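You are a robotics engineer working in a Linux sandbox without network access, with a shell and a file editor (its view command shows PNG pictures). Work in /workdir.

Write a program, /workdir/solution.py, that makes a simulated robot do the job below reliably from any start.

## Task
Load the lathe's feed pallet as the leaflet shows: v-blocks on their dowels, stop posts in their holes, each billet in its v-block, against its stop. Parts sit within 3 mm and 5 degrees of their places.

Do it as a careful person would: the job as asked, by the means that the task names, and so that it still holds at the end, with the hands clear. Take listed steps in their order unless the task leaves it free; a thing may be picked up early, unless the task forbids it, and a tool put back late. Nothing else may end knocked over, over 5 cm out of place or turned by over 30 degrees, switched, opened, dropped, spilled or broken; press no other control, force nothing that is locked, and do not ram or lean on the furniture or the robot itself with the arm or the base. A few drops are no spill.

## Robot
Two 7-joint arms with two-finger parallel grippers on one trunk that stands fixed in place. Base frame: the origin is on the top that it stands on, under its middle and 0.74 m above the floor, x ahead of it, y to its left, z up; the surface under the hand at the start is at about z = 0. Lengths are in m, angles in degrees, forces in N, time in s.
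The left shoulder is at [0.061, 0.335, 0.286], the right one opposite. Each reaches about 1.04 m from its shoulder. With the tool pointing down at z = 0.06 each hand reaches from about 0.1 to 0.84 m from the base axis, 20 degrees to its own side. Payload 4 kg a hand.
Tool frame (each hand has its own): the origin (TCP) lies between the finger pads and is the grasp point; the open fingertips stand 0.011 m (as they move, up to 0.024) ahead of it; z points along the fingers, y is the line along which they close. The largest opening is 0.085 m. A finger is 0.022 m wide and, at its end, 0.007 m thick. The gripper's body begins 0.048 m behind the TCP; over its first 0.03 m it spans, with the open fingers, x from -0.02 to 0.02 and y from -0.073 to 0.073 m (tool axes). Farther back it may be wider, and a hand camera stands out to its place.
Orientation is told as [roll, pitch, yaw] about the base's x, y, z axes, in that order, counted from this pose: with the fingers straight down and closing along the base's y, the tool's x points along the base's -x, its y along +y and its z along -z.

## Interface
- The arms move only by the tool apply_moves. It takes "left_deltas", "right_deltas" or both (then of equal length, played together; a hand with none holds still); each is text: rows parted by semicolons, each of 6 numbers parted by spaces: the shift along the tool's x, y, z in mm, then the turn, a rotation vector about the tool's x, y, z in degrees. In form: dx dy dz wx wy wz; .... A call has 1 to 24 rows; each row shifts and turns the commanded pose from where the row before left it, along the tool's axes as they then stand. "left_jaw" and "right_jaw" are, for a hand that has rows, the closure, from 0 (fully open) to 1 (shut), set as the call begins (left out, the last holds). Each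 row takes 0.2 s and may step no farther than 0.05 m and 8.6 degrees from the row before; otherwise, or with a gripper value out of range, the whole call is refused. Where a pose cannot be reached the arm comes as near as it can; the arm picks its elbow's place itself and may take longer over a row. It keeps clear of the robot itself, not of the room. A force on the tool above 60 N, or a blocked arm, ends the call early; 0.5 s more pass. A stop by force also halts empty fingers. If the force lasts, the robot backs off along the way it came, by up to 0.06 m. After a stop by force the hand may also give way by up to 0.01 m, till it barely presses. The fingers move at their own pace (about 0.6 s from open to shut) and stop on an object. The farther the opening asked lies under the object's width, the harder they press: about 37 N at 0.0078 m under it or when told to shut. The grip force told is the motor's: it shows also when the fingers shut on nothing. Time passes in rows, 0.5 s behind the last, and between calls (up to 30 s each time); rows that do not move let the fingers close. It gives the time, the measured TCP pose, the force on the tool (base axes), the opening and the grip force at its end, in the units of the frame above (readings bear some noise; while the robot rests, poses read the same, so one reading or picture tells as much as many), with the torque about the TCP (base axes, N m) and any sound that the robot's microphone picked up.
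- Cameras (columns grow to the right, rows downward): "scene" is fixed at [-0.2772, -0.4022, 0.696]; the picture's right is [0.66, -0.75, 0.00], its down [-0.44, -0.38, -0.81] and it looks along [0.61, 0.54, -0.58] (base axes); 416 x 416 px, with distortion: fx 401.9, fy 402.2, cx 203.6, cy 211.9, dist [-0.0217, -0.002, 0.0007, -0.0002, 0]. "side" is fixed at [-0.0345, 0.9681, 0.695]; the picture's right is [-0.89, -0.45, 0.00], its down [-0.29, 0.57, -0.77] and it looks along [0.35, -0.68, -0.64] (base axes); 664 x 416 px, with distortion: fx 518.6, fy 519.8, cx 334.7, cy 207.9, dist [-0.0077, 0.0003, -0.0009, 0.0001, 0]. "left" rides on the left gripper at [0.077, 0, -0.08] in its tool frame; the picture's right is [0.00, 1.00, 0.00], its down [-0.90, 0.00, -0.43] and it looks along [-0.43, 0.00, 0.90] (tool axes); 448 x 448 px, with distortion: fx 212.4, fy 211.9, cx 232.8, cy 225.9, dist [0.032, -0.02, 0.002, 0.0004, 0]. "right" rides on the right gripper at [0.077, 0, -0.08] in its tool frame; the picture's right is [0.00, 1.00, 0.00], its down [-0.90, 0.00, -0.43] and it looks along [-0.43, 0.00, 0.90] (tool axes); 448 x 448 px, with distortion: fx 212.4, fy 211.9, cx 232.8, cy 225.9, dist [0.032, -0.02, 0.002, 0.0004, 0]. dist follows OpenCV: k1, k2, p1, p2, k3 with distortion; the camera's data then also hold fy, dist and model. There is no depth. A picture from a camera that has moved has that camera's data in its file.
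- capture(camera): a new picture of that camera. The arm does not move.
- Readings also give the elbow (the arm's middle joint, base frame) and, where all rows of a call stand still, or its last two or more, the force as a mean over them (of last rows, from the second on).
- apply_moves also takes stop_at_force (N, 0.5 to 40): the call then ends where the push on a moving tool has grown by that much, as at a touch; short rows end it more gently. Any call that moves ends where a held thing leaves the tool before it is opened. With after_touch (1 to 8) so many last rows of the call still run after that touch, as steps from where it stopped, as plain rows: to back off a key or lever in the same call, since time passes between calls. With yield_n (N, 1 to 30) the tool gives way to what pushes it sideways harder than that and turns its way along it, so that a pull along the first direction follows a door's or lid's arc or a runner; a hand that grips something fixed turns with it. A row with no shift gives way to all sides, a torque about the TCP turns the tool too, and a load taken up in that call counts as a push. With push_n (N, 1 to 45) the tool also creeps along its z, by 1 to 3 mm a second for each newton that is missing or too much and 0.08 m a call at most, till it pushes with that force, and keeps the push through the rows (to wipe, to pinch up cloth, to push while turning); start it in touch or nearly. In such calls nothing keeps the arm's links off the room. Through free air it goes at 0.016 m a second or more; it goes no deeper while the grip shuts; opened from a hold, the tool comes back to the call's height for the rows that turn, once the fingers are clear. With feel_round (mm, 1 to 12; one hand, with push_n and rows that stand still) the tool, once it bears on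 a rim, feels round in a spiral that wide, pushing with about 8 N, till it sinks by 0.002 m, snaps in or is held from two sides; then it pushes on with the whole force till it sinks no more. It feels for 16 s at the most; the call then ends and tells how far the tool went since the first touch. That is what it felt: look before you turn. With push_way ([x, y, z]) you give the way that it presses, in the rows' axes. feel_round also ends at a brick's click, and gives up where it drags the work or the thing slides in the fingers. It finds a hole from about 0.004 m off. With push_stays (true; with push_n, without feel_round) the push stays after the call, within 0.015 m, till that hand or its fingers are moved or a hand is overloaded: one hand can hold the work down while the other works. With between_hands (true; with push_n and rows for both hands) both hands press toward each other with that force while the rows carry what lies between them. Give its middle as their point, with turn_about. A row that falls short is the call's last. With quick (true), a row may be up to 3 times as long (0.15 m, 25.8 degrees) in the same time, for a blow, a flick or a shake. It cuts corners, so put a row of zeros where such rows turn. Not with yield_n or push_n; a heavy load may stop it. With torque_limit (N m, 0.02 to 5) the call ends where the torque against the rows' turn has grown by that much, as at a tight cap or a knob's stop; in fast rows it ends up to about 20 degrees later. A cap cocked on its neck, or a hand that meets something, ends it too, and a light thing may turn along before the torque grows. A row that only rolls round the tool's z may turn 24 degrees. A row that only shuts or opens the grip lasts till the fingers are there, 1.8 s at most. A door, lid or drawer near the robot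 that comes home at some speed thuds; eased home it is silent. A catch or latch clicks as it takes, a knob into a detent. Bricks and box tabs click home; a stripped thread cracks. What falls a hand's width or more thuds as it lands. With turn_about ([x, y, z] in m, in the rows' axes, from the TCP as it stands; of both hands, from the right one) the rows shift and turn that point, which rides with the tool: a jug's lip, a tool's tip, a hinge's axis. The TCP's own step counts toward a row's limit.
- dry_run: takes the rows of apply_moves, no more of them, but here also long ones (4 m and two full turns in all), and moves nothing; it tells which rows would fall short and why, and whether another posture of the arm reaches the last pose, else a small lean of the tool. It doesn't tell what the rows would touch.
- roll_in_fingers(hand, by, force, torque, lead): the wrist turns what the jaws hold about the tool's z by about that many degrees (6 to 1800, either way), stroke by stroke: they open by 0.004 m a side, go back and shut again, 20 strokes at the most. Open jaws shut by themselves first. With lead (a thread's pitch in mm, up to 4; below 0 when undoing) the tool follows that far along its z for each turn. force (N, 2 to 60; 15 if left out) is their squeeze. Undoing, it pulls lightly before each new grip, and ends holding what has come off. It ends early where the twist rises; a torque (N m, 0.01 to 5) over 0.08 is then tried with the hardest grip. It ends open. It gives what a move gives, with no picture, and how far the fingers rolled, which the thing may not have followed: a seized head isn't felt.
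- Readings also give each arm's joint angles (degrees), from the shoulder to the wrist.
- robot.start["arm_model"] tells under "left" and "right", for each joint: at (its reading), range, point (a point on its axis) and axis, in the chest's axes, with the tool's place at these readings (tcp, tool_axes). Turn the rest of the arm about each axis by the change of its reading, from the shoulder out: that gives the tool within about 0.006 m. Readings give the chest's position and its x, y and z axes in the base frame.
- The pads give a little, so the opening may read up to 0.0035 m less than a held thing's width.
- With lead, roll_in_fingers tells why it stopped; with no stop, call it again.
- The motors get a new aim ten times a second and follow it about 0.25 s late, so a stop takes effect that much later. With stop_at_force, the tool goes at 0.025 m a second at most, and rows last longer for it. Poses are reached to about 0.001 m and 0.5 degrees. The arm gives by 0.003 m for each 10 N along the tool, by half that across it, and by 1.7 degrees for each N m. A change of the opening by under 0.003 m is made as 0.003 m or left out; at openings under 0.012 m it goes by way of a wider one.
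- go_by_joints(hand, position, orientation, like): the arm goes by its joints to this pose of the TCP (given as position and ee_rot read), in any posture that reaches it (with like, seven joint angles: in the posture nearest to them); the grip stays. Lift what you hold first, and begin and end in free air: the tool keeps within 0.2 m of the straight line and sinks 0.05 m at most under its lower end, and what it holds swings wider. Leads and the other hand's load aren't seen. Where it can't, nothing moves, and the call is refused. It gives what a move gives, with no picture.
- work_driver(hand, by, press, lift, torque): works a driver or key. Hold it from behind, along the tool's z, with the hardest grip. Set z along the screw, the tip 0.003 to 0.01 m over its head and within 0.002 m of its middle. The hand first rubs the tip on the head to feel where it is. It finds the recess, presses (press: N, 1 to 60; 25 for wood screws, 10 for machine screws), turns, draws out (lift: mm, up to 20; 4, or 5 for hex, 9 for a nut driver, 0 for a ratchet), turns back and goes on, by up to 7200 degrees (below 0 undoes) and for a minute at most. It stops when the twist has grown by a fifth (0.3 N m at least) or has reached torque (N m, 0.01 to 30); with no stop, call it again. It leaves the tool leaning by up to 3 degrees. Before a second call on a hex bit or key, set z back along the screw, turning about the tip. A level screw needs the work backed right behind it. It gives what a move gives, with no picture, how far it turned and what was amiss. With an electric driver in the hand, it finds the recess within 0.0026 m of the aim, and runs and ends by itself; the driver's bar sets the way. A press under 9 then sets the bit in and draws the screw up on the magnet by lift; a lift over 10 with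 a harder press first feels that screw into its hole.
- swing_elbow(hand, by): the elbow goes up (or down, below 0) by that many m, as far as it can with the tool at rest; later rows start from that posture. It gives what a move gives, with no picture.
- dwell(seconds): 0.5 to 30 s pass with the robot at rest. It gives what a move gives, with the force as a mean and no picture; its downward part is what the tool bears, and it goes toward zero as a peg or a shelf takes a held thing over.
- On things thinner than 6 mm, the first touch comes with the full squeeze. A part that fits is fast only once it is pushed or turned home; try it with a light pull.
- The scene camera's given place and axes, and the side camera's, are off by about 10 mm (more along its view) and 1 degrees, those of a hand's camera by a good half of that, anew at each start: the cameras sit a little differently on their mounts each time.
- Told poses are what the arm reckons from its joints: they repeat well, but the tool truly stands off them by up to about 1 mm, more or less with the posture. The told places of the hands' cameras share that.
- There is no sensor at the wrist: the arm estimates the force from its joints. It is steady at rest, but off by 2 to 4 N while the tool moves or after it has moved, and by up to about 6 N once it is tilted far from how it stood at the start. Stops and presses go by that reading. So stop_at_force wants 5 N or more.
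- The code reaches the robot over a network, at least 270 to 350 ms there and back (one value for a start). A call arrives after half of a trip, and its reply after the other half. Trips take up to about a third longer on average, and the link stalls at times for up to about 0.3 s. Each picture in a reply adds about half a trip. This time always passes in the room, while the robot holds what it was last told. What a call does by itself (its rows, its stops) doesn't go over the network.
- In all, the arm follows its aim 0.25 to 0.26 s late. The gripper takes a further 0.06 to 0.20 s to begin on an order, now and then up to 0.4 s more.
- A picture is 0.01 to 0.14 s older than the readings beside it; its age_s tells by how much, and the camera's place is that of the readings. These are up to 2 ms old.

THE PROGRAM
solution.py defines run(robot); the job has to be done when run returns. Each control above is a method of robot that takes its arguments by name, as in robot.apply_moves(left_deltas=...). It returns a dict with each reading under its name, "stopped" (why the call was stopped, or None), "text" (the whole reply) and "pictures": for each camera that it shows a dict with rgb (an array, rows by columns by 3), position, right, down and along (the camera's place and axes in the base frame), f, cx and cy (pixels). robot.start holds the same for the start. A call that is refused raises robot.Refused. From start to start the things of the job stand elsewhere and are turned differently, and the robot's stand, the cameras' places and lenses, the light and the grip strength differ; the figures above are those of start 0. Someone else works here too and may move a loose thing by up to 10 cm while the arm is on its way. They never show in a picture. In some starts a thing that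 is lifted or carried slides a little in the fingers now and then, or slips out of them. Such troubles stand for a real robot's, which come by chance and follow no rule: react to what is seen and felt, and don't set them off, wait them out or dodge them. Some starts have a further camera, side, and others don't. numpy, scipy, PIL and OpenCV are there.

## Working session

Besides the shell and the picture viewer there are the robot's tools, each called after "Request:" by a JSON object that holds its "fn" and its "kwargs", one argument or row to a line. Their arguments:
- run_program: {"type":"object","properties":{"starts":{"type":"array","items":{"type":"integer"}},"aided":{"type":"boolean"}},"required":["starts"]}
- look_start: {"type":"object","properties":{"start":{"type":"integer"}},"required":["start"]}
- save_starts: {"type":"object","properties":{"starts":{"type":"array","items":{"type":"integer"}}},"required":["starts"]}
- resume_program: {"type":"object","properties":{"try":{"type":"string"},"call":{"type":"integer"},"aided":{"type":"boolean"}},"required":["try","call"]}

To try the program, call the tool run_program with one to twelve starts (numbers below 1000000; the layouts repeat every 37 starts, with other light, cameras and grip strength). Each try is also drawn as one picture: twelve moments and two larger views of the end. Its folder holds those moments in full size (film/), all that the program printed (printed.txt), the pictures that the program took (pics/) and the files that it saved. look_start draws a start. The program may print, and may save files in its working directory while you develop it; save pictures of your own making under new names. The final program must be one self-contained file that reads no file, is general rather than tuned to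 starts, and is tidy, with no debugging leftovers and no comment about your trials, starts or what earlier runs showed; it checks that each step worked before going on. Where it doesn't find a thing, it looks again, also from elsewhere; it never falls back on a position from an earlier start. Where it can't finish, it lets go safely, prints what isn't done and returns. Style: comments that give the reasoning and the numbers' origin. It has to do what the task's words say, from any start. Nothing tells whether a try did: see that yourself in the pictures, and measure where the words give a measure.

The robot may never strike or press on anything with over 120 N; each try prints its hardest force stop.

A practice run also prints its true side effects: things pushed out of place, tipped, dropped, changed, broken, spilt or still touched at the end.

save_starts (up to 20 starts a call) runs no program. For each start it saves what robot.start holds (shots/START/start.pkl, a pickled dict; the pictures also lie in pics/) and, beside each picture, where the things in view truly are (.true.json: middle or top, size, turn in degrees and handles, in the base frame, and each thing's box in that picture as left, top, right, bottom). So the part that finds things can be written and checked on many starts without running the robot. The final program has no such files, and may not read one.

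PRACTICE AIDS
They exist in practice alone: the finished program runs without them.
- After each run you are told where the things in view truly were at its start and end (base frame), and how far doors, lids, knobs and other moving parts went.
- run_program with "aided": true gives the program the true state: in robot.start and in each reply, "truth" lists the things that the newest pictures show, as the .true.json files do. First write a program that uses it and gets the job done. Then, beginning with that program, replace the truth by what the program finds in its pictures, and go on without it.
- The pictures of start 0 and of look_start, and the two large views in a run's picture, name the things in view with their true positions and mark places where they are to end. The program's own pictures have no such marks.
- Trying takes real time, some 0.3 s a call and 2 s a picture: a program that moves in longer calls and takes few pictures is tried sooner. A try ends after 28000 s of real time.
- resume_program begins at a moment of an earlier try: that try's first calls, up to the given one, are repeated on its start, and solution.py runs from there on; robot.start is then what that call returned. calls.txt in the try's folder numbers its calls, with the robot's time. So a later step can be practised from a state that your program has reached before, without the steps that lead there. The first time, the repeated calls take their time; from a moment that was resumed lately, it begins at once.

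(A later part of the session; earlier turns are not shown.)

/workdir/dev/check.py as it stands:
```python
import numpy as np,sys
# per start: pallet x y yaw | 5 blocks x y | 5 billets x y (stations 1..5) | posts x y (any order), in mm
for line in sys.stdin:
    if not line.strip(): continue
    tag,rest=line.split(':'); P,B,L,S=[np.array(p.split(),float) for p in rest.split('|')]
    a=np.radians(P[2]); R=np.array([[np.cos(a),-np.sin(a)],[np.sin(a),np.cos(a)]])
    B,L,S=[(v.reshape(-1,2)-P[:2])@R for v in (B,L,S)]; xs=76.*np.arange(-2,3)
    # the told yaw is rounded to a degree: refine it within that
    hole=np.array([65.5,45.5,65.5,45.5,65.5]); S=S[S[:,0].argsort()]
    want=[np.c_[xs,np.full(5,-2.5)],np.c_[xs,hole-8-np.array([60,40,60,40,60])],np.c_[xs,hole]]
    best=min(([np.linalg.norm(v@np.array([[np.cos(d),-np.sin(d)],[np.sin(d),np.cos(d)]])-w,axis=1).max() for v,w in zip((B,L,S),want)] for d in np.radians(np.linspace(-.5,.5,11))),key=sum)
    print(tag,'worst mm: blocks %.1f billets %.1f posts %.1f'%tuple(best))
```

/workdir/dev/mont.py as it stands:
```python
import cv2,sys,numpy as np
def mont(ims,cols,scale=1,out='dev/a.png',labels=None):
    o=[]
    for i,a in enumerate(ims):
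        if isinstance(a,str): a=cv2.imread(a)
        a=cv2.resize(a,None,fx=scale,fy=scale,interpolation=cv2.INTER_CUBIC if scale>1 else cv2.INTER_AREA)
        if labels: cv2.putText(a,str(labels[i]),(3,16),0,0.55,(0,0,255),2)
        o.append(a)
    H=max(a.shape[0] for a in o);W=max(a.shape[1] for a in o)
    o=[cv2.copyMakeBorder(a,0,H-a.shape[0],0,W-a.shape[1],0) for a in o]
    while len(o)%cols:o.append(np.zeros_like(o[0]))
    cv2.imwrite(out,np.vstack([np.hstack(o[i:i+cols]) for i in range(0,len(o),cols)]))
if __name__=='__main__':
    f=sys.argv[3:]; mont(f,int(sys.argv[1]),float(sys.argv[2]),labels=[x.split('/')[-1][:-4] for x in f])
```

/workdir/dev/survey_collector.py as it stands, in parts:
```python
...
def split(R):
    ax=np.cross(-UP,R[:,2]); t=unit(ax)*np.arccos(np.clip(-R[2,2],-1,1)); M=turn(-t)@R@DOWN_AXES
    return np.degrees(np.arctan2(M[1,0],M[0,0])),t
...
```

```bash
cd /workdir && python3 dev/check.py <<'EOF'
1034: 307 213 -97|324 364 314 289 304 214 295 138 285 63|324 364 315 289 305 213 295 138 286 62|392 356 362 283 372 205 343 132 353 54
1035: 306 63 -90|303 215 304 139 304 63 304 -13 304 -89|304 215 304 139 304 63 305 -13 305 -89|372 216 352 139 372 63 353 -13 373 -89
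1036: 226 211 -93|231 363 227 287 223 211 219 135 215 59|232 363 228 287 224 211 220 135 216 59|300 359 276 285 291 208 268 132 284 56
1037: 270 39 -97|286 191 276 115 267 39 258 -36 249 -112|286 191 277 115 268 39 259 -36 249 -112|354 183 325 110 336 32 306 -41 317 -120
1039: 273 218 87|268 67 272 142 276 218 280 294 284 369|268 67 273 142 275 218 280 294 284 369|200 69 224 145 207 222 232 297 215 373
1040: 277 112 102|311 -35 296 39 280 113 264 187 248 261|312 -35 295 38 279 113 264 187 248 261|245 -50 248 28 213 99 217 177 181 248
1041: 537 153 -95|547 305 540 229 534 153 528 77 521 2|547 305 541 229 535 153 528 77 522 2|615 299 589 225 602 148 576 73 590 -4
1042: 278 111 -82|253 261 264 186 276 111 286 36 298 -39|254 261 265 186 276 111 287 36 297 -39|321 272 312 194 343 121 335 43 366 -29
1043: 267 181 -111|319 323 292 253 264 182 236 112 209 40|320 323 292 252 265 182 237 111 209 40|383 298 337 235 328 157 282 93 272 15
1044: 248 -18 71|200 -162 225 -90 251 -19 276 53 301 125|201 -162 225 -90 250 -19 276 53 301 125|136 -140 179 -74 186 4 230 69 236 148
1045: 269 114 -86|256 266 261 190 266 114 271 38 276 -38|256 266 261 190 266 114 272 38 275 -38|324 270 309 193 334 118 320 41 344 -33
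EOF
python3 - <<'EOF'
import sys,glob,json; sys.path.insert(0,'dev')
from mont import mont
import numpy as np
for r in ('1040','1044'):
    fs=sorted((f for f in glob.glob(f'runs/029_start{r}/pics/*.png') if '/000_' not in f),key=lambda f:int(f.split('/')[-1].split('_')[0]))
    caps=[c for c in (l.split() for l in open(f'runs/029_start{r}/calls.txt')) if c[-1]=='capture']
    print(r,len(fs),' '.join(f"{c[0]}{f.split('_')[-1][0]}" for c,f in zip(caps,fs))[250:])
EOF
```

```text
1034 worst mm: blocks 0.9 billets 1.0 posts 0.9
1035 worst mm: blocks 0.8 billets 1.2 posts 1.3
1036 worst mm: blocks 0.6 billets 0.6 posts 0.9
1037 worst mm: blocks 0.8 billets 0.8 posts 1.3
1039 worst mm: blocks 1.0 billets 1.5 posts 0.9
1040 worst mm: blocks 1.1 billets 1.3 posts 1.1
1041 worst mm: blocks 0.9 billets 0.5 posts 0.6
1042 worst mm: blocks 0.8 billets 1.0 posts 1.3
1043 worst mm: blocks 1.3 billets 0.8 posts 0.8
1044 worst mm: blocks 0.7 billets 0.7 posts 1.3
1045 worst mm: blocks 0.7 billets 1.6 posts 0.6
1040 152 218l 224r 226r 232r 234r 240r 243r 245r 252r 254r 261r 264r 266r 274r 276r 282r 284r 287r 290r 292r 298r 300r 307r 309r 312r 318l 320l 326l 328l 332l 334l 337l 341r 343r 349r 351r 358r 360r 363r 366r 368r 376r 378r 380r 383r 385r 392r 394r 399r 401r 404r 407r 409r 417r 419r 426r 428r 431r 434r 436r 438r 440r 442r 444r 451r 453r 457r 459r 462r 465r 467r 469r 471r 473r 475r 482r 484r 490r 492r 494r 497r 500r 502r 504r 506r 508r 510r 517r 519r 526r 528r 531r 534r 536r 538r 540r
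1044 180 l 222l 224l 231l 233l 238l 241l 243l 249l 251l 259l 262l 264l 270l 272l 279l 281l 284l 287l 289l 295l 297l 301l 303l 306l 309l 311l 318l 320l 324l 326l 329l 333r 335r 342r 344r 350r 352r 355r 358r 360r 366r 368r 375r 377r 380r 386l 388l 393r 395r 397r 399r 405r 407r 412r 414r 416r 419r 422r 424r 432r 434r 441r 443r 446r 452l 454l 459r 461r 463r 465r 472r 474r 480r 482r 484r 487r 493l 495l 500r 502r 504r 506r 513r 515r 519r 521r 524r 530l 532l 537r 539r 541r 543r 550r 552r 556r 558r 561r 567l 569l 574r 576r 578r 580r 587r 589r 593r 595r 598r 604l 606l 611r 613r 615r 617r 623r 625r 630r 632r 635r 641l 643l 648r 650r
```

```bash
cd /workdir; ls; ls dev dev/parts dev/bak; diff solution.py dev/bak/final_2112.py && echo same; wc -l dev/parts/*; cat dev/build.sh
```

```text
dev
pics
runs
shots
solution.py
start0
dev:
a.png
b.png
ba.py
bak
base.py
brief.py
build.sh
cache
cal.pkl
cam.py
check.py
data.py
gaps.py
he0.pkl
kin0.py
lib.py
mkcal.py
mont.py
old_job.py
old_view.py
parts
pics.py
rec.py
replay.py
side0.png
side1.png
side2.png
stub.py
sub.py
survey_collector.py
t_begin.py
t_body.py
t_cand.py
t_find.py
t_fit.py
t_fit2.py
t_fix.py
t_fixt.py
t_holes.py
t_inhand.py
t_model.py
t_plan.py
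t_scene.py
t_shove.py
t_vis.py
tab.py
x.py
x2.py
x_capture.py

dev/bak:
24140012.tgz
24142137.tgz
24143033.tgz
24150531.tgz
24160327.tgz
24165021.tgz
24170910.tgz
24174926.tgz
24181720.tgz
24184449.tgz
24190603.tgz
24193808.tgz
24193835.tgz
24205251.tgz
24211234.tgz
final_1938.py
final_2112.py

dev/parts:
a_head.py
b_geom.py
c_shapes.py
d_view.py
e_arm.py
f_parts.py
f_search.py
g_plan.py
h_scene.py
i_job.py
same
   19 dev/parts/a_head.py
  160 dev/parts/b_geom.py
  136 dev/parts/c_shapes.py
  226 dev/parts/d_view.py
  207 dev/parts/e_arm.py
  124 dev/parts/f_parts.py
  127 dev/parts/f_search.py
  188 dev/parts/g_plan.py
  265 dev/parts/h_scene.py
  430 dev/parts/i_job.py
 1882 total
#!/bin/bash
# build.sh [final|dev]
cd /workdir; cat dev/parts/*.py > solution.py
[ "$1" != final ] && cat dev/stub.py >> solution.py
tar czf dev/bak/$(date +%d%H%M%S).tgz dev/parts
python3 -c "import ast;ast.parse(open('solution.py').read())" && wc -l solution.py
```

```bash
cd /workdir; cat dev/parts/i_job.py
```

```text
# ------------------------------------------------------------------- the job

# Views of the bench from well over the leaflet's top (0.26), as polar poses of the left hand.
SURVEY = [(0.34, -7, 0.40, 0, 0, 27), (0.33, 2, 0.40, -10, 0, 98),
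          (0.23, -28, 0.38, 5, -9, 208), (0.44, -40, 0.36, 14, 5, 290)]
WIDER = [(0.50, -30, 0.38, 0, -10, 180), (0.52, 0, 0.38, 0, -10, 90), (0.36, 0, 0.38, 0, 0, 270)]
TOUCH = 8           # a force that is surely a touch: the reading drifts by up to 4 N in a move
TRIES = 10          # of looking for or fetching one part, before the job is given up


def mirrored(side, polar):
    s = MIRROR[side]
    return np.multiply(polar, (1, s, 1, s, 1, s)) + (0, 0, 0, 0, 0, 180 - 180 * s)


def same_grip(a, b):
    """Whether two grips, each a side and a tool pose, are nearly the same."""
    return a[0] == b[0] and np.less(apart(a[1], b[1]), (0.025, 20)).all()


class Job:
    def __init__(self, robot):
        self.scene = Scene()
        self.arms = {side: Arm(robot, side) for side in SHOULDER}
        self.working = None         # the arm that has the bench; the other one is parked

    # ---- getting about

    def way(self, arm, goal, gap=None):
        other = self.arms[OTHER[arm.side]]
        return route(arm, goal, self.scene.obstacles() + arm_body(other.side, other.pose), max(arm.gap, gap or 0))

    def travel(self, arm, goal, gap=None):
        poses = self.way(arm, goal, gap)
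        if poses is None:
            raise Trouble(f"no clear way for the {arm.side} hand")
        # The elbow drifts outward as the arm goes.  Where it could meet the wall, it is put back every few rows.
        wary = self.scene.beside_wall(arm.side)
        rows = 4 if wary else len(poses) + 1
        for first in range(0, len(poses) + 1, rows):
            if not arm.follow((poses + [goal])[first:first + rows], gap):
                raise Trouble(f"the {arm.side} hand was {arm.stopped}")
            if wary:
                arm.raise_elbow()
        arm.aim = arm.pose
        if apart(arm.pose, goal)[0] > 0.03:
            raise Trouble(f"the {arm.side} hand fell short")
        arm.reach(goal, 0.006)

    def park(self, arm):
        self.travel(arm, self.scene.parking(arm.side), OPEN)

    def use(self, side):
        if self.working not in (None, self.arms[side]):
            self.park(self.working)
        self.working = self.arms[side]
        return self.working

    def look_at(self, point, height, spin, sides=SHOULDER):
        """A view of a point of the bench, from a height or as near above it as there is room; or None."""
        def dislike(side):
            return abs(norm((point - SHOULDER[side])[:2]) - 0.45) + 0.1 * (self.arms[side] is not self.working)

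        for extra, side in itertools.product((0, 0.08, 0.18), sorted(sides, key=dislike)):
            goal = pointing(side, point, height + extra, spin)
            obstacles = self.scene.barriers(side)
            if (strain(side, goal) < 0.9 and clearance(hand_points(goal, OPEN), obstacles) > 0.02
                    and clearance(link_points(side, goal), obstacles, 0.1) > 0.08):
                with suppress(Trouble):
                    self.travel(self.use(side), goal, OPEN)
                    return self.working.look()
        return None

    # ---- finding things

    def survey(self, stops):
        """Views from high up, where no knowledge of the bench is needed."""
        views = []
        for side, arm in self.arms.items():
            for stop in stops:
                arm.follow(polar_path(side, [to_polar(side, arm.aim), mirrored(side, stop)], 0.04))
                arm.line(arm.aim)
                views.append(arm.look())
            arm.follow(polar_path(side, [to_polar(side, arm.aim), np.array((0.32, 0, 0.40, 0, 0, 180))], 0.04))
        return views

    def calibrate(self, side):
        """Find where a camera sits on its hand, from views of the pallet's rings from three sides."""
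        arm, pallet = self.arms[side], self.scene.pallet
        views = []
        for stops in (((0.20, 180), (0.13, 280), (0.12, 180), (0.13, 80)), ((0.16, 130), (0.16, 230))):
            views += filter(None, [self.look_at(pallet.pose[:3, 3], *stop, [side]) for stop in stops])
            for flip in (0, 180) if len(views) > 2 else ():
                mount, pose, support = fit_mount(views, pallet.shape, pallet.pose @ turn(flip * Z))
                if support > 0.67:      # off by a row of rings, half of them still fit, and chance adds to that
                    arm.camera.mount, pallet.pose = mount, pose
                    return views
        raise Trouble(f"the {side} camera could not be calibrated on the pallet")

    def begin(self):
        for side, arm in self.arms.items():
            first = from_polar(side, mirrored(side, SURVEY[0]))
            arm.line(shift(first[:3, 3] - arm.aim[:3, 3]) @ arm.aim, 0.04)
            arm.swing(first)
        views = self.survey(SURVEY)
        for arm in self.arms.values():
            arm.camera.bench = bench_tones([view for view in views if view.camera is arm.camera])
        if not self.scene.find_fixtures(views):
            views += self.survey(WIDER)
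            if not self.scene.find_fixtures(views):
                raise Trouble("the pallet or the post rack was not found")
        self.working = self.arms["left"]
        for side in ("right", "left"):
            views += self.calibrate(side)
        self.scene.refine_fixtures(views)
        self.scene.find_all(views)

    def hunt(self, part):
        """Look for a part round where it was last seen, then all over the bench."""
        scene, views = self.scene, []
        if part.last_seen is not None:
            point, part.fallen = part.last_seen * (1, 1, 0), True
            spins = np.array([290, 180, 70]) + 15 * (part.tries % 3 - 1)    # never quite the same views twice
            views += filter(None, [self.look_at(point, 0.16, spin) for spin in spins])
            if views and scene.find(part, views, (shift(point), 0.22, 0.22)):
                return
        for point in scene.grid(0.3, 0.15):
            views += filter(None, [self.look_at(point, 0.25, 180)])
            if views and scene.find(part, views, scene.bench):
                return
        scene.find_all(views)       # it may have been taken for another part
        raise Trouble(f"the {part.name} was not found")

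    # ---- fetching

    def plan(self, part, begun=None):
        """The best Move for bringing a part nearer its place.  One that is begun is kept unless much worse."""
        def handicap(side, T):
            arm = self.arms[side]
            change = 0.3 + 0.2 if arm is not self.working else 0.002 * apart(arm.aim, T)[1]
            anew = 4 if begun and not same_grip((begun.side, begun.tool), (side, T)) else 0
            return change + anew + 3 * sum(same_grip(failure, (side, T)) for failure in part.failures)

        scene = self.scene
        obstacles = {side: scene.barriers(side, part) for side in SHOULDER}
        best = best_move(part, part.pose, [(0, scene.seat(part))], obstacles, handicap)
        if best.cost > 9:       # so awkward that it may be better to set it down and take it anew
            detour = best_move(part, part.pose, scene.spare_seats(part), obstacles, handicap, best.cost - 5)
            best = detour._replace(cost=detour.cost + 5, aside=True) if detour.side else best
        if best.cost > 24:      # there is no grip, or each has failed
            drag = best_drag(part, obstacles, handicap)
            best = drag._replace(cost=24) if drag.side else best
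        return best

    def peek(self, arm, T):
        """A pose over a grip and to one side, so that this view and the next give a part's height."""
        def room(U):
            return clearance(hand_points(U, OPEN), self.scene.obstacles(), 0.03) - 0.02 * strain(arm.side, U) ** 2

        best = max((backed(shift(y * T[:3, 1]) @ T, 0.09) for y in (-0.07, 0.07)), key=room)
        return next((U for U in (best, backed(T, 0.09)) if room(U) > 0.012), backed(T, HOVER))

    def approach(self, part, plan):
        """Bring the open fingers over a part, measuring it on the way.  Returns the plan as it then stands."""
        scene = self.scene
        for _ in range(4):
            if not plan.side:
                break
            side, T, opening = plan.side, plan.tool, plan.opening
            arm, views = self.use(side), []
            for stop, gap in ((self.peek(arm, T), OPEN), (backed(T, 0.04), opening)):
                part.failures.append((side, T))     # till it proves to be within reach
                self.travel(arm, stop, gap)
                part.failures.pop()
                views.append(arm.look())
                scene.check_round(T[:3, 3], views[-1], part)
                there = scene.check(part, views[-1])
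                if not there:
                    break
            if part.pose is None:
                raise Trouble(f"the {part.name} is not where it was")
            if there:
                scene.measure(part, views)
            plan = self.plan(part, plan if there else None)
            if there and same_grip((plan.side, plan.tool), (side, T)):
                return plan
        scene.lose(part)        # so that it is looked at afresh
        raise Trouble(f"there is no way to take the {part.name}")

    def go_down(self, part, plan):
        """Bring the fingers down round a part, or onto it."""
        arm, T = self.working, plan.tool
        self.travel(arm, backed(T, 0.028), plan.opening)
        arm.reach(backed(T, 0.028), 0.001)
        arm.line(T, 0.005, stop_at_force=TOUCH)
        if apart(arm.pose, T)[0] > 0.0035:
            raise Trouble(f"the fingers did not get down at the {part.name}")

    def drag(self, part, way):
        """Press on a part and draw it along: the pads hold on it better than it does on the bench."""
        arm, start = self.working, self.working.aim
        path = [start] * 4 + [shift(k * way) @ start for k in np.linspace(0, 1, 20)]
        arm.follow(path, push_n=12, push_way=(-start[2, :3]).tolist())      # 12: the reading may be 6 N off
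        arm.aim = arm.pose
        part.pose = shift(*(arm.pose - start)[:2, 3], 0) @ part.pose
        self.scene.lose(part)
        arm.line(backed(arm.aim, HOVER))

    def take(self, part, plan):
        """Grip a part and lift it."""
        arm, grip, width, opening = self.working, inv(plan.tool) @ part.pose, plan.width, plan.opening
        arm.fingers(0)
        if not width - 0.004 < arm.gap < width + 0.002:     # the pads give by up to 3.5 mm
            felt = arm.gap
            arm.fingers(opening)
            if isinstance(part, Billet) and self.scene.tell_apart(part, felt):
                raise Trouble(f"what looked like the {part.name} is another")
            self.scene.lose(part)
            raise Trouble(f"the fingers did not close on the {part.name} as they should")
        grip[[0, 2], 3] = (inv(arm.pose) @ part.pose)[[0, 2], 3]    # the pads centre it and square it
        arm.load, arm.grip, arm.width = part, grip, width
        part.held, part.last_rest, part.pose = True, part.pose, None
        start = arm.aim
        # Slowly at first: it may have to come out of a hole or off its dowels.
        if not arm.follow([raised(start, h) for h in (0.004, 0.008, 0.013, 0.02, 0.03, 0.045, HOVER)]):
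            raise Trouble(f"lifting the {part.name}, the hand was {arm.stopped}")

    # ---- setting down

    def measure_load(self, arm, view):
        """Where the part sits in the fingers now: its weight may have drawn it down the pads, or tipped it."""
        part = arm.load
        if not arm.holding():
            raise Trouble(f"the {part.name} has slipped out")
        axes = view.hand @ turn(angle_about(Z, -view.hand[2, :3] * (1, 0, 1), Y) * Y)       # z down the pads

        def fit(down, slide, tilt):
            start = shift(down * axes[:3, 2]) @ view.hand @ arm.grip
            return fit_pose([view], part.shape, start, (0.0007, 0.0005, slide, 0.7, tilt, 0.7), axes=axes)

        pose, support = fit(0, 0.001, 2)
        for down in (0, 0.010, 0.020):      # each fit reaches some 10 mm on, and by 30 mm the part is out
            wide = fit(down, 0.007, 7)
            if wide[1] > support + 0.05:
                pose, support = wide
            if support > 0.62:
                break
        if support > 0.4:
            arm.grip = inv(view.hand) @ pose

    def choose_seat(self, arm, seats):
        """The plan's margin may be used up by now: a fingertip that touches down first does no harm."""
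        obstacles = self.scene.barriers(arm.side)
        seat = best_put(arm.side, arm.load, arm.grip, arm.width, seats, obstacles, least=-0.002)[1]
        if seat is None:
            raise Trouble(f"held as it is, the {arm.load.name} cannot be set down there")
        return seat

    def release(self, arm, seat):
        """Let go of the part and draw back.  Returns a view of it."""
        part, start = arm.load, arm.aim
        arm.fingers(min(arm.width + 0.008, OPEN))
        arm.load, part.held, part.fallen, part.pose = None, False, False, part.normal(seat)
        arm.follow([backed(start, h) for h in (0.005, 0.012, 0.02, 0.03, 0.04, 0.04)])
        view = arm.look()
        arm.line(backed(start, HOVER))
        return view

    def set_aside(self, arm):
        """Set the held part down on a free patch of the bench."""
        seats = self.scene.spare_seats(arm.load)
        while not self.way(arm, raised((seat := self.choose_seat(arm, seats)) @ inv(arm.grip), HOVER)):
            seats = [option for option in seats if apart(option[1], seat)[0] > 0.07]
        self.travel(arm, raised(seat @ inv(arm.grip), HOVER))
        self.measure_load(arm, arm.look())
        arm.reach(raised(seat @ inv(arm.grip), 0.012))
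        arm.line(raised(seat @ inv(arm.grip), -0.003), 0.003, stop_at_force=TOUCH)
        self.release(arm, seat)

    def load(self, arm):
        """Set the held part in its place on the pallet."""
        part, scene = arm.load, self.scene
        short = -0.005 if isinstance(part, Billet) else 0   # a billet goes down well clear of its stop

        def tool(height):
            return scene.pallet.pose @ shift(0, short, height) @ place @ inv(arm.grip)

        def measure():
            view = arm.look()
            self.measure_load(arm, view)
            if not scene.check_pallet(view, [(part.shape, view.hand @ arm.grip)]):
                raise Trouble("the pallet is not where it was")

        def is_stuck():
            return arm.holding() and arm.pose[2, 3] - tool(0)[2, 3] > 0.004

        for attempt in range(4):
            place = inv(scene.pallet.pose) @ self.choose_seat(arm, [(0, scene.seat(part))])
            self.travel(arm, tool(HOVER))
            measure()
            if not np.less(apart(arm.pose, tool(HOVER)), (0.010, 6)).all():
                continue        # the part has slid or the pallet was moved: the way down is planned anew
            arm.reach(tool(part.lead + 0.008))
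            measure()
            arm.reach(tool(part.lead + 0.003), 0.0005)
            arm.line(tool(-0.005), 0.003, stop_at_force=TOUCH)
            if is_stuck():
                for _ in range(5):
                    if is_stuck():
                        arm.settle(tool(-0.003)[2, 3])
                if is_stuck() and attempt:
                    arm.feel_in()
                self.measure_load(arm, arm.look())      # the pressing may only have pushed it up the pads
            if arm.holding() and not is_stuck():
                break
            arm.line(raised(arm.pose, HOVER), 0.01)
        else:
            raise Trouble(f"the {part.name} does not go into its place")
        if short:
            self.slide_home(arm)
        view = self.release(arm, scene.pallet.pose @ place)
        scene.check_pallet(view)
        part.done = scene.seated(part, [view])

    def slide_home(self, arm):
        """Slide a billet along its groove till it just touches the stop, which a push would tip in its hole."""
        scene, part = self.scene, arm.load
        arm.line(raised(arm.pose, 0.0003))      # pressed into the groove, it would lag behind
        for _ in range(3):
            view = arm.look()
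            scene.check_pallet(view, [(part.shape, view.hand @ arm.grip)])
            felt = -(inv(scene.seat(part)) @ view.hand @ arm.grip)[2, 3]
            seen, support = scene.stop_gap(part, [view], felt)
            gap = seen if support > 0.4 else felt
            if gap < 0.0004:
                return
            arm.line(shift((gap + 0.0001) * scene.pallet.pose[:3, 1]) @ arm.aim, 0.002)

    # ---- the whole

    def recover(self):
        """After a trouble: get the hand clear, and set down or account for what it held."""
        arm = self.working
        part = arm.load
        if part and not arm.holding():
            part.held, part.last_seen, arm.load = False, carry(arm.pose @ arm.grip, part.shape.middle), None
        arm.aim = arm.pose
        if self.scene.beside_wall(arm.side):
            arm.raise_elbow()
        rise = 0.12 - hand_points(arm.pose, arm.gap)[:, 2].min()
        if rise > 0:
            arm.line(raised(arm.aim, rise) if arm.load else backed(arm.aim, rise), 0.01)
        if arm.load:
            self.set_aside(arm)

    def advance(self, parts):
        """Deal with one of the parts of a step: the first that is easy to take, or else the easiest.

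        One that has fallen may lie in the others' way, and so comes first while there is hope.
        """
        plans = []
        for part in sorted(parts, key=lambda part: part.pose is not None and not part.fallen):
            if part.pose is None:
                part.tries += 1
                self.hunt(part)
            plans.append((self.plan(part), part))
            if plans[-1][0].cost < 3 or part.fallen and part.tries < TRIES / 2:
                break
        plan, part = min(plans, key=lambda option: option[0].cost)
        part.tries += 1
        plan = self.approach(part, plan)
        part.failures.append((plan.side, plan.tool))        # till the part is up
        self.go_down(part, plan)
        if plan.drag is not None:
            return self.drag(part, plan.drag)
        self.take(part, plan)
        part.failures.pop()
        return self.set_aside(self.working) if plan.aside else self.load(self.working)

    def inspect(self):
        """Look the loaded pallet over; what has been nudged is done again."""
        scene = self.scene
        for stations in ((0, 1), (2, 3, 4)):
            point = carry(scene.pallet.pose, np.array([PITCH * (np.mean(stations) - 2), 0.02, 0]))
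            views = list(filter(None, [self.look_at(point, 0.13, spin) for spin in (240, 120)]))
            for part in scene.parts:
                if part.done and part.station in stations and not isinstance(part, Block):
                    # Part and pallet are measured in the same picture, so that the camera's own error drops out.
                    clear = best_views(views, part.shape, part.pose, scene.sights(part), 1, 0.6)
                    if clear and scene.check_pallet(clear[0]):
                        part.done = scene.seated(part, clear)

    def work(self):
        parts = self.scene.parts
        while todo := [part for part in parts if not part.done]:
            if max(part.tries for part in todo) >= TRIES:
                return
            try:
                if self.working.load:
                    todo[0].tries += 1
                    self.recover()
                self.advance([part for part in todo if part.step == todo[0].step])
                if all(part.done for part in parts):
                    self.inspect()
            except Trouble as trouble:
                print(f"Trouble: {trouble}.")
                with suppress(Trouble):
                    self.recover()

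    def finish(self):
        """Leave the hands empty and clear."""
        arm = self.working
        if arm and arm.load:
            arm.line(raised(arm.aim, -arm.aim[2, 3]), 0.01, stop_at_force=TOUCH)
            self.release(arm, arm.pose @ arm.grip)
        if arm:
            self.park(arm)


def run(robot):
    job = Job(robot)
    try:
        job.begin()
        job.work()
    except (Trouble, robot.Refused) as trouble:
        print(f"Giving up: {trouble}.")
    with suppress(Trouble):
        job.finish()
    left = [part.name for part in job.scene.parts if not part.done]
    print("Not done: " + ", ".join(left) if left else "The pallet is loaded.")
```

```bash
cd /workdir; cat dev/parts/h_scene.py; cat dev/parts/f_parts.py
```

```text
# ----------------------------------------------------------------- the scene

SURE = 0.5      # a support well over the 0.3 that stray edges give by chance
ANY_WAY = (0.004, 0.004, 0.005, 8, 8, 10)       # the doubt about a part that has fallen


def fitting_doubt(part, views):
    """A single view cannot tell the height: a shiny part's highlights look like its edges from farther off."""
    doubt = ANY_WAY if part.fallen else part.doubt
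    return doubt if len(views) > 1 else np.minimum(doubt, (1, 1, 0.001, 3, 3, 90))


class Scene:
    """Where everything is, as far as the pictures have shown it."""

    def __init__(self):
        self.pallet = Thing("pallet", "pallet", pallet_shape(), [(np.eye(4), (0, 180))])
        self.rack = Thing("post rack", "wood", full_rack_shape(), [(np.eye(4), (0,))])
        self.parts = make_parts()
        self.bench = None                               # its top, as an area
        self.fixtures = list(ROBOT)
        self.backdrop = []                              # fixtures that hide no part

    def sights(self, *without):
        """What may hide a thing, or be mistaken for it."""
        return self.fixtures + [(thing.shape, thing.pose) for thing in (self.pallet, *self.parts)
                                if thing.pose is not None and thing not in without]

    def obstacles(self, *without):
        return self.backdrop + self.sights(*without)

    def beside_wall(self, side):
        return clearance(SHOULDER[side][None], [(WALL, self.rack.pose)], 1) < UPPER_ARM

    def parking(self, side):
        """Where an idle hand waits: out on its own side, as far as the wall allows."""
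        for bearing in (60, 30, 0, -15):
            T = from_polar(side, (0.34, MIRROR[side] * bearing, 0.40, 0, 0, 180))
            if clearance(np.vstack([hand_points(T, OPEN), link_points(side, T)]), self.backdrop, 0.1) > 0.075:
                break
        return T

    def barriers(self, side, *without):
        """All that an arm has to keep clear of."""
        return self.obstacles(*without) + arm_body(OTHER[side], self.parking(OTHER[side]))

    def seat(self, part):
        return self.pallet.pose @ part.place

    def set_pallet(self, pose):
        for part in self.parts:
            if part.done:
                part.pose = pose @ inv(self.pallet.pose) @ part.pose
        self.pallet.pose = pose

    def find_fixtures(self, views):
        """Pallet and rack, roughly: until the cameras are calibrated, each is fitted to one view."""
        area = (shift(0.35, 0, 0), 0.65, 0.75)          # all that is within reach
        for thing in (self.pallet, self.rack):
            if thing.pose is None:
                doubt = (0.006, 0.006, 0.008, 0.5, 0.5, 2)
                pose = search(thing, views, area, self.sights(), thing.rests, doubt, rough=True)[1]
                if pose is None:
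                    return False
                thing.pose = shift(*pose[:2, 3], 0) @ turn(heading(pose[:3, 0]) * Z)
            area = (thing.pose, 0.5, 0.5)               # farther off stand the racks of other benches
        if carry(inv(self.rack.pose), self.pallet.pose[:3, 3])[0] > 0:      # the pallet lies before the rack
            self.rack.pose = self.rack.pose @ turn(180 * Z)
        self.furnish([self.rack.pose @ shift(0.065, y, 0) for y in (-0.11, 0.12)])
        return True

    def furnish(self, leaflets):
        frame = self.rack.pose
        self.bench = (frame @ BENCH_TOP[0], *BENCH_TOP[1:])
        self.fixtures = ROBOT + [(RACK, frame)] + [(LEAFLET, pose) for pose in leaflets]
        self.backdrop = [(WALL, frame), (BILLET_RACK, frame)]

    def refine_fixtures(self, views):
        """The rack with its posts, and the leaflet, which stands some 0.09 behind it."""
        near = best_views(views, self.rack.shape, self.rack.pose, (), 4)
        frame = self.rack.pose = fit_pose(near, self.rack.shape, self.rack.pose, (0.006, 0.006, 0, 0, 0, 2))[0]
        for post, y in zip([part for part in self.parts if isinstance(part, Post)], RACK_HOLES):
            post.pose = frame @ shift(0, y, RACK_TOP)
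        near = best_views(views, LEAFLET, frame @ shift(0.09, 0.05, 0), (), 6, 0)
        pose, support = max((fit_pose(near, LEAFLET, frame @ shift(0.09, y, 0), (0.015, 0.02, 0, 0, 0, 2), axes=frame)
                             for y in np.arange(-0.15, 0.16, 0.05)), key=lambda fit: fit[1])
        self.furnish([pose] if support > SURE else [T for shape, T in self.fixtures if shape is LEAFLET])

    def possible(self, part, pose, slack=0.007):
        """Whether a part so placed keeps out of the bench and the pallet, within the error of far views."""
        middle = carry(pose, part.shape.middle)
        room = min(middle[2], clearance(middle[None], [(self.pallet.shape, self.pallet.pose)]))
        return room > min(part.shape.high - part.shape.low) / 2 - slack

    def lodged(self, part, pose):
        """Whether a fallen part could lie so: on something, and not in it."""
        points = carry(pose, part.shape.skin)
        return -0.005 < min(points[:, 2].min(), clearance(points, self.obstacles(part))) < 0.008

    def find_upright(self, post, views):
        """A post may drop back into a hole, and upright it is too slim to be found by its colour."""
        for start in (post.last_rest, self.seat(post)):
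            near = best_views(views, post.shape, start, self.sights(post), 3, 0.6)
            if len(near) > 1:       # in a single view, a hole's ring can pass for the post's head
                pose, support = fit_pose(near, post.shape, start, post.doubt, self.sights(post), search=False)
                if support > SURE:
                    post.pose, post.fallen = pose, abs(pose[2, 2]) < 0.9
                    return True
        return False

    def find(self, part, views, area):
        """Search an area for a part.  One that has fallen may lie any way up, and on other things."""
        def sift(pose, support):
            return self.lodged(part, pose) if part.fallen else support > part.faint and self.possible(part, pose)

        if isinstance(part, Post) and self.find_upright(part, views):
            return True
        rests, others = part.rests[:1], self.sights(part)
        if part.fallen:
            rests = [(raised(rest, level * PLATE_TOP), yaws) for level in range(3) for rest, yaws in part.rests]
            others = self.sights(part, self.pallet)
        pose = search(part, views, area, others, rests, fitting_doubt(part, views), sift)[1]
        if pose is None:
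            return False
        part.pose = part.normal(raised(pose, max(0, -carry(pose, part.shape.corners)[:, 2].min())))
        if part.fallen and len(views) > 1:      # it may be leaning, so its support is judged only after measuring
            if self.measure(part, best_views(views, part.shape, pose, others, 3, 0)) <= part.faint:
                part.pose = None
        return part.pose is not None

    def find_all(self, views):
        """Search anew for the loose blocks and billets, those with the most telling colours first."""
        loose = [part for part in self.parts if not (part.done or part.held or isinstance(part, Post))]
        for part in loose:
            if part.pose is not None:
                self.lose(part)
        for part in sorted(loose, key=lambda part: list(COLOURS).index(part.colour)):
            self.find(part, views, self.bench)

    def measure(self, part, views):
        """Measure a loose part; returns the support.  In doubt, also try it higher, lower, leaning and reversed."""
        best = self.refit(part, views, fitting_doubt(part, views))
        for _ in range(2 if part.fallen or best < 0.6 else 0):
            pivot, start = shift(carry(part.pose, part.shape.middle)), part.pose
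            level = [axis for axis in start[:3, :3].T if abs(axis[2]) < 0.6]
            changes = [shift(0.012 * Z), shift(-0.012 * Z), turn(180 * Z), turn(180 * level[0])]
            for change in changes + [turn(tilt * axis) for axis in level for tilt in (-22, 22)]:
                pose, support = fit_pose(views, part.shape, pivot @ change @ inv(pivot) @ start, ANY_WAY,
                                         self.sights(part))
                if support > best + 0.03 and self.lodged(part, pose):
                    part.pose, best = part.normal(pose), support
            if part.pose is start:
                break
        return best

    def refit(self, part, views, doubt):
        """Measure a part again where it is thought to be.  Returns the support."""
        pose, support = fit_pose(views, part.shape, part.pose, doubt, self.sights(part))
        if not self.possible(part, pose, 0.003):
            return 0
        if support > part.faint:
            part.pose = part.normal(pose)
        return support

    def lose(self, part):
        part.last_seen, part.last_rest = carry(part.pose, part.shape.middle), part.pose
        part.pose, part.done = None, False

    def tell_apart(self, billet, diameter):
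        """In bright light aluminium and nylon look alike; the diameter that the fingers felt tells which it is."""
        for other in self.parts:
            if (isinstance(other, Billet) and not other.done and other.length == billet.length
                    and abs(other.diameter - diameter) < 0.001):
                billet.pose, other.pose = other.pose, billet.pose
                return True
        return False

    def showing(self, part, view):
        """The support that a view gives to a part within 15 mm of where it is thought to be."""
        fits = [fit_pose([view], part.shape, part.pose, doubt, self.sights(part))
                for doubt in (fitting_doubt(part, [view]), ANY_WAY)]
        return max(support * (part.offset(pose)[0] < 0.015) for pose, support in fits)

    def check(self, part, view):
        """Whether a loose part is still there.  If not, it is searched for: it may have been moved by 0.1.

        A billet that was moved along its axis still fits its old place fairly well, so the places are compared.
        """
        start, support = part.pose, self.showing(part, view)
        if support > (0.8 if isinstance(part, Billet) else part.faint):
            return True
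        self.lose(part)
        found = self.find(part, [view], (shift(*part.last_seen[:2], 0), 0.15, 0.15))
        moved = found and part.offset(start)[0] > 0.008 and self.showing(part, view) > support + 0.03
        if moved or support <= part.faint:
            return False
        part.pose = start
        return True

    def check_round(self, point, view, but):
        """Follow the blocks and billets that lie near a point and in full view, in case one was moved."""
        for part in self.parts:
            if part is but or part.pose is None or part.done or isinstance(part, Post):
                continue
            points = carry(part.pose, part.shape.probes)
            if norm(points.mean(0) - point) < 0.16 and view.sees(points, self.sights(part)).mean() > 0.85:
                if not self.check(part, view) and part.pose is None:
                    part.pose = part.last_rest      # it stays an obstacle till it is seen elsewhere

    def check_pallet(self, view, held=()):
        """Measure the pallet again, and search for it if it has been moved.  Returns whether it was seen."""
        pallet = self.pallet
        pose, support = fit_pose([view], pallet.shape, pallet.pose, (0.003, 0.003, 0.001, 0, 0, 0.7),
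                                 [*self.sights(pallet), *held])
        if support < SURE:
            pose = search(pallet, [view], (pallet.pose, 0.34, 0.24), [*self.fixtures, *held], pallet.rests,
                          (0.008, 0.008, 0.001, 0, 0, 2))[1]
        if pose is not None:
            self.set_pallet(pose)
        return pose is not None

    def stop_gap(self, billet, views, guess):
        """How far a billet in its groove is from its stop, and the support.  The groove fixes all else."""
        seat = self.seat(billet)
        pose, support = fit_pose(views, billet.shape, seat @ shift(-guess * Z), (0.0004, 0.0004, 0.003, 0.3, 0.3, 0),
                                 self.sights(billet, self.pallet), axes=seat)
        return -(inv(seat) @ pose)[2, 3], support

    def seated(self, part, views):
        """Whether a part is seen in its place.

        A block or post that is not on its dowels or in its hole stands over 10 mm
        too high.  A billet may lie anywhere along its groove; 3 mm are allowed.
        """
        if self.refit(part, views, (0.002, 0.002, 0.002, 2, 2, 2)) < 0.45:
            return False
        distance, angle = part.offset(self.seat(part))
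        near = distance < 0.006 and angle < 6
        return near and (not isinstance(part, Billet) or abs(self.stop_gap(part, views, 0)[0]) < 0.0018)

    def grid(self, step, margin):
        frame, *halves = self.bench
        xs, ys = (np.linspace(margin - half, half - margin, round(2 * (half - margin) / step) + 1) for half in halves)
        return carry(frame, box(xs, ys, (0,)))

    def spare_seats(self, part):
        """(cost, pose) on free patches of the bench, where a part can be set down and taken anew."""
        obstacles, points, spots = self.obstacles(part), self.grid(0.03, 0.10), {}
        tight = 60 * (0.12 - np.array([clearance(point[None] + 0.004 * Z, obstacles, 0.12) for point in points]))
        awkward = np.array([abs(norm((points - shoulder)[:, :2], axis=1) - 0.48) for shoulder in SHOULDER.values()])
        for costs in tight + 8 * awkward + 3 * awkward[::-1]:       # the two best patches for each arm
            for _ in range(2):
                best = costs.argmin()
                spots[best] = costs[best]
                costs[norm(points - points[best], axis=1) < 0.1] = np.inf
        seats = []
        rests = [turn(twist(part.place)[3:])] + [rest for rest, _ in part.rests]
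        for rest in {tuple(rest[2, :3].round(2)): rest for rest in rests}.values():
            upright = rest[2, :3] @ part.place[2, :3]       # 1 as on the pallet, 0 on its side
            rest = raised(rest, -carry(rest, part.shape.corners)[:, 2].min())
            seats += [(cost + 8 * (1 - upright), shift(points[k]) @ turn(yaw * Z) @ rest)
                      for k, cost in spots.items() for yaw in range(0, 360, 45) if upright > -0.1]
        return seats


# ------------------------------------------------------- the parts and places

class Thing:
    """Something that is looked for: its shape, its colour and where it is."""

    def __init__(self, name, colour, shape, rests):
        self.name, self.colour, self.shape = name, colour, shape
        self.rests = rests      # how it may lie on the bench, the usual way first; see search()
        self.pose = None        # in the base frame; None while it is not known


class Part(Thing):
    """A thing that goes onto the pallet."""

    step = 0            # of the leaflet
    depth = 0.010       # how far past the centre of a hold the fingertips go
    lead = 0.0          # how far over its seat it first meets the pallet
    doubt = ()          # how far off a found pose may be, along and about the base's axes
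    holds = ()          # (centre, closing direction, width, cost)
    spins = ()          # turns that leave it looking the same
    faint = 0.5         # the least support with which it shows where it is expected

    def __init__(self, name, colour, shape, rests, station, y, z):
        super().__init__(name, colour, shape, rests)
        self.station = station
        self.place = shift(PITCH * (station - 2), y, PLATE_TOP + z)     # on the pallet
        self.held = self.done = self.fallen = False
        self.last_seen = None       # a point near which to look when the pose is lost
        self.last_rest = None       # the pose that it was taken from, or lost from
        self.tries = 0
        self.failures = []          # (side, tool pose) of grips that did not work

    def lying(self, vector):
        """Turned by a rotation vector and set on the bench."""
        return shift(0, 0, -carry(turn(vector), self.shape.corners)[:, 2].min()) @ turn(vector)

    def normal(self, pose):
        """The same pose, told in the way that the holds expect."""
        return pose

    def offset(self, seat):
        """How far it is from a seat: distance and angle."""
        angle = min(apart(self.pose, seat @ spin)[1] for spin in self.spins)
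        return norm(carry(self.pose, self.shape.middle) - carry(seat, self.shape.middle)), angle


class Block(Part):
    step, lead, doubt = 1, DOWEL_TOP - PLATE_TOP, (0.004, 0.004, 0.001, 0, 0, 12)
    spins = (np.eye(4), turn(180 * Z))
    # By its sides; by the ends of its body, in the middle or at one cheek; by its lugs.
    holds = ((GROOVE * Z, X, 0.048, 0), (0.018 * Z, Y, 0.040, 2), ((0.016, 0, 0.023), Y, 0.040, 5),
             ((-0.016, 0, 0.023), Y, 0.040, 5), (0.005 * Z, Y, 0.074, 8))

    def __init__(self, station, colour, height):
        super().__init__(f"{colour} v-block", colour, block_shape(height), [], station, BLOCK_Y, 0)
        half, whole = range(0, 180, 60), range(0, 360, 60)
        self.rests = [(np.eye(4), half), (self.lying(90 * Y), whole),
                      (self.lying(180 * Y), half), (self.lying(126 * X), whole)]


class Round(Part):
    """A part that is round about its z."""

    def normal(self, pose):
        return pose @ turn(heading(-pose[2, :2]) * Z) if abs(pose[2, 2]) < 0.8 else pose     # x points down

    def offset(self, seat):
        cosine = max(self.pose[:3, 2] @ (seat @ spin)[:3, 2] for spin in self.spins)
        return super().offset(seat)[0], np.degrees(np.arccos(np.clip(cosine, -1, 1)))


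class Post(Round):
    step, lead, doubt = 2, SPIGOT, (0.003, 0.003, 0.001, 1, 1, 0)
    faint = 0.38        # it mirrors the rack and the bench
    spins = [turn(a * Z) for a in range(0, 360, 30)]
    holds = [(height * Z, turn(a * Z)[:3, 0], 2 * POST_RADIUS, cost)
             for a in range(0, 180, 30) for height, cost in ((0.039, 0), (0.028, 1))]

    def __init__(self, station, hole):
        super().__init__(f"stop post {station + 1}", "steel", post_shape(), [], station, hole, 0)
        self.rests = [(self.lying(90 * Y), (0, 180))]


class Billet(Round):
    lead, doubt = 0.008, (0.004, 0.004, 0.004, 6, 6, 4)
    faint = 0.43        # aluminium mirrors a grey bench
    spins = [turn(flip * X) @ turn(roll * Z) for flip in (0, 180) for roll in (0, 18, -18)]

    def __init__(self, station, metal, length, diameter, hole, block_height):
        axis = GROOVE + diameter / np.sqrt(2)       # its height in the 90 degree groove
        super().__init__(f"{metal} billet", metal, billet_shape(length, diameter), [],
                         station, hole - POST_RADIUS - length / 2, axis)
        self.place = self.place @ turn(90 * Z) @ turn(90 * Y)
        self.length, self.diameter = length, diameter
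        self.step = 3 if hole == FAR_HOLE else 4
        self.depth = min(self.depth, axis - block_height - 0.001)       # the fingertips must clear the block
        self.rests = [(shift(0.005 * Z) @ self.lying(90 * Y), (0,))]    # on the bench, or 10 mm up on its rack
        # Metal billets weigh 0.5 kg and tip in the pads unless held near the middle; nylon weighs a third of that.
        offsets = (0, 0.012, -0.012) + ((0.03, -0.03, 0.048, -0.048) if metal == "nylon" else ())
        self.holds = [(along * Z, turn(roll * Z)[:3, 1], diameter, np.sqrt(abs(along) / 0.002) + abs(roll) / 10)
                      for along in offsets for roll in (0, 18, -18)]


def make_parts():
    parts = []
    for station, (colour, height, metal, length, diameter) in enumerate(PLAN):
        hole = FAR_HOLE if length > 0.1 else NEAR_HOLE
        parts += [Block(station, colour, height), Post(station, hole),
                  Billet(station, metal, length, diameter, hole, height)]
    return sorted(parts, key=lambda part: part.step)


RACK, LEAFLET = rack_shape(), leaflet_shape()

# The robot's own columns and the foot of its camera pole, as the hand cameras show them.
ROBOT = [(Shape(drum(0.05, 0, 0.34)), shift(0.06, y, 0)) for y in (-0.33, 0.33)]
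ROBOT.append((Shape(drum(0.055, 0, 0.16)), np.eye(4)))

# The post rack is screwed to the bench, so the bench is told from it, with x toward the wall.
BENCH_TOP = (shift(-0.12, 0, 0), 0.40, 0.59)
WALL = Shape(box((0.32, 0.5), (-2, 2), (0, 1.5)))
BILLET_RACK = Shape(box((-0.24, 0.07), (-0.34, -0.28), (0, 0.008)))
```

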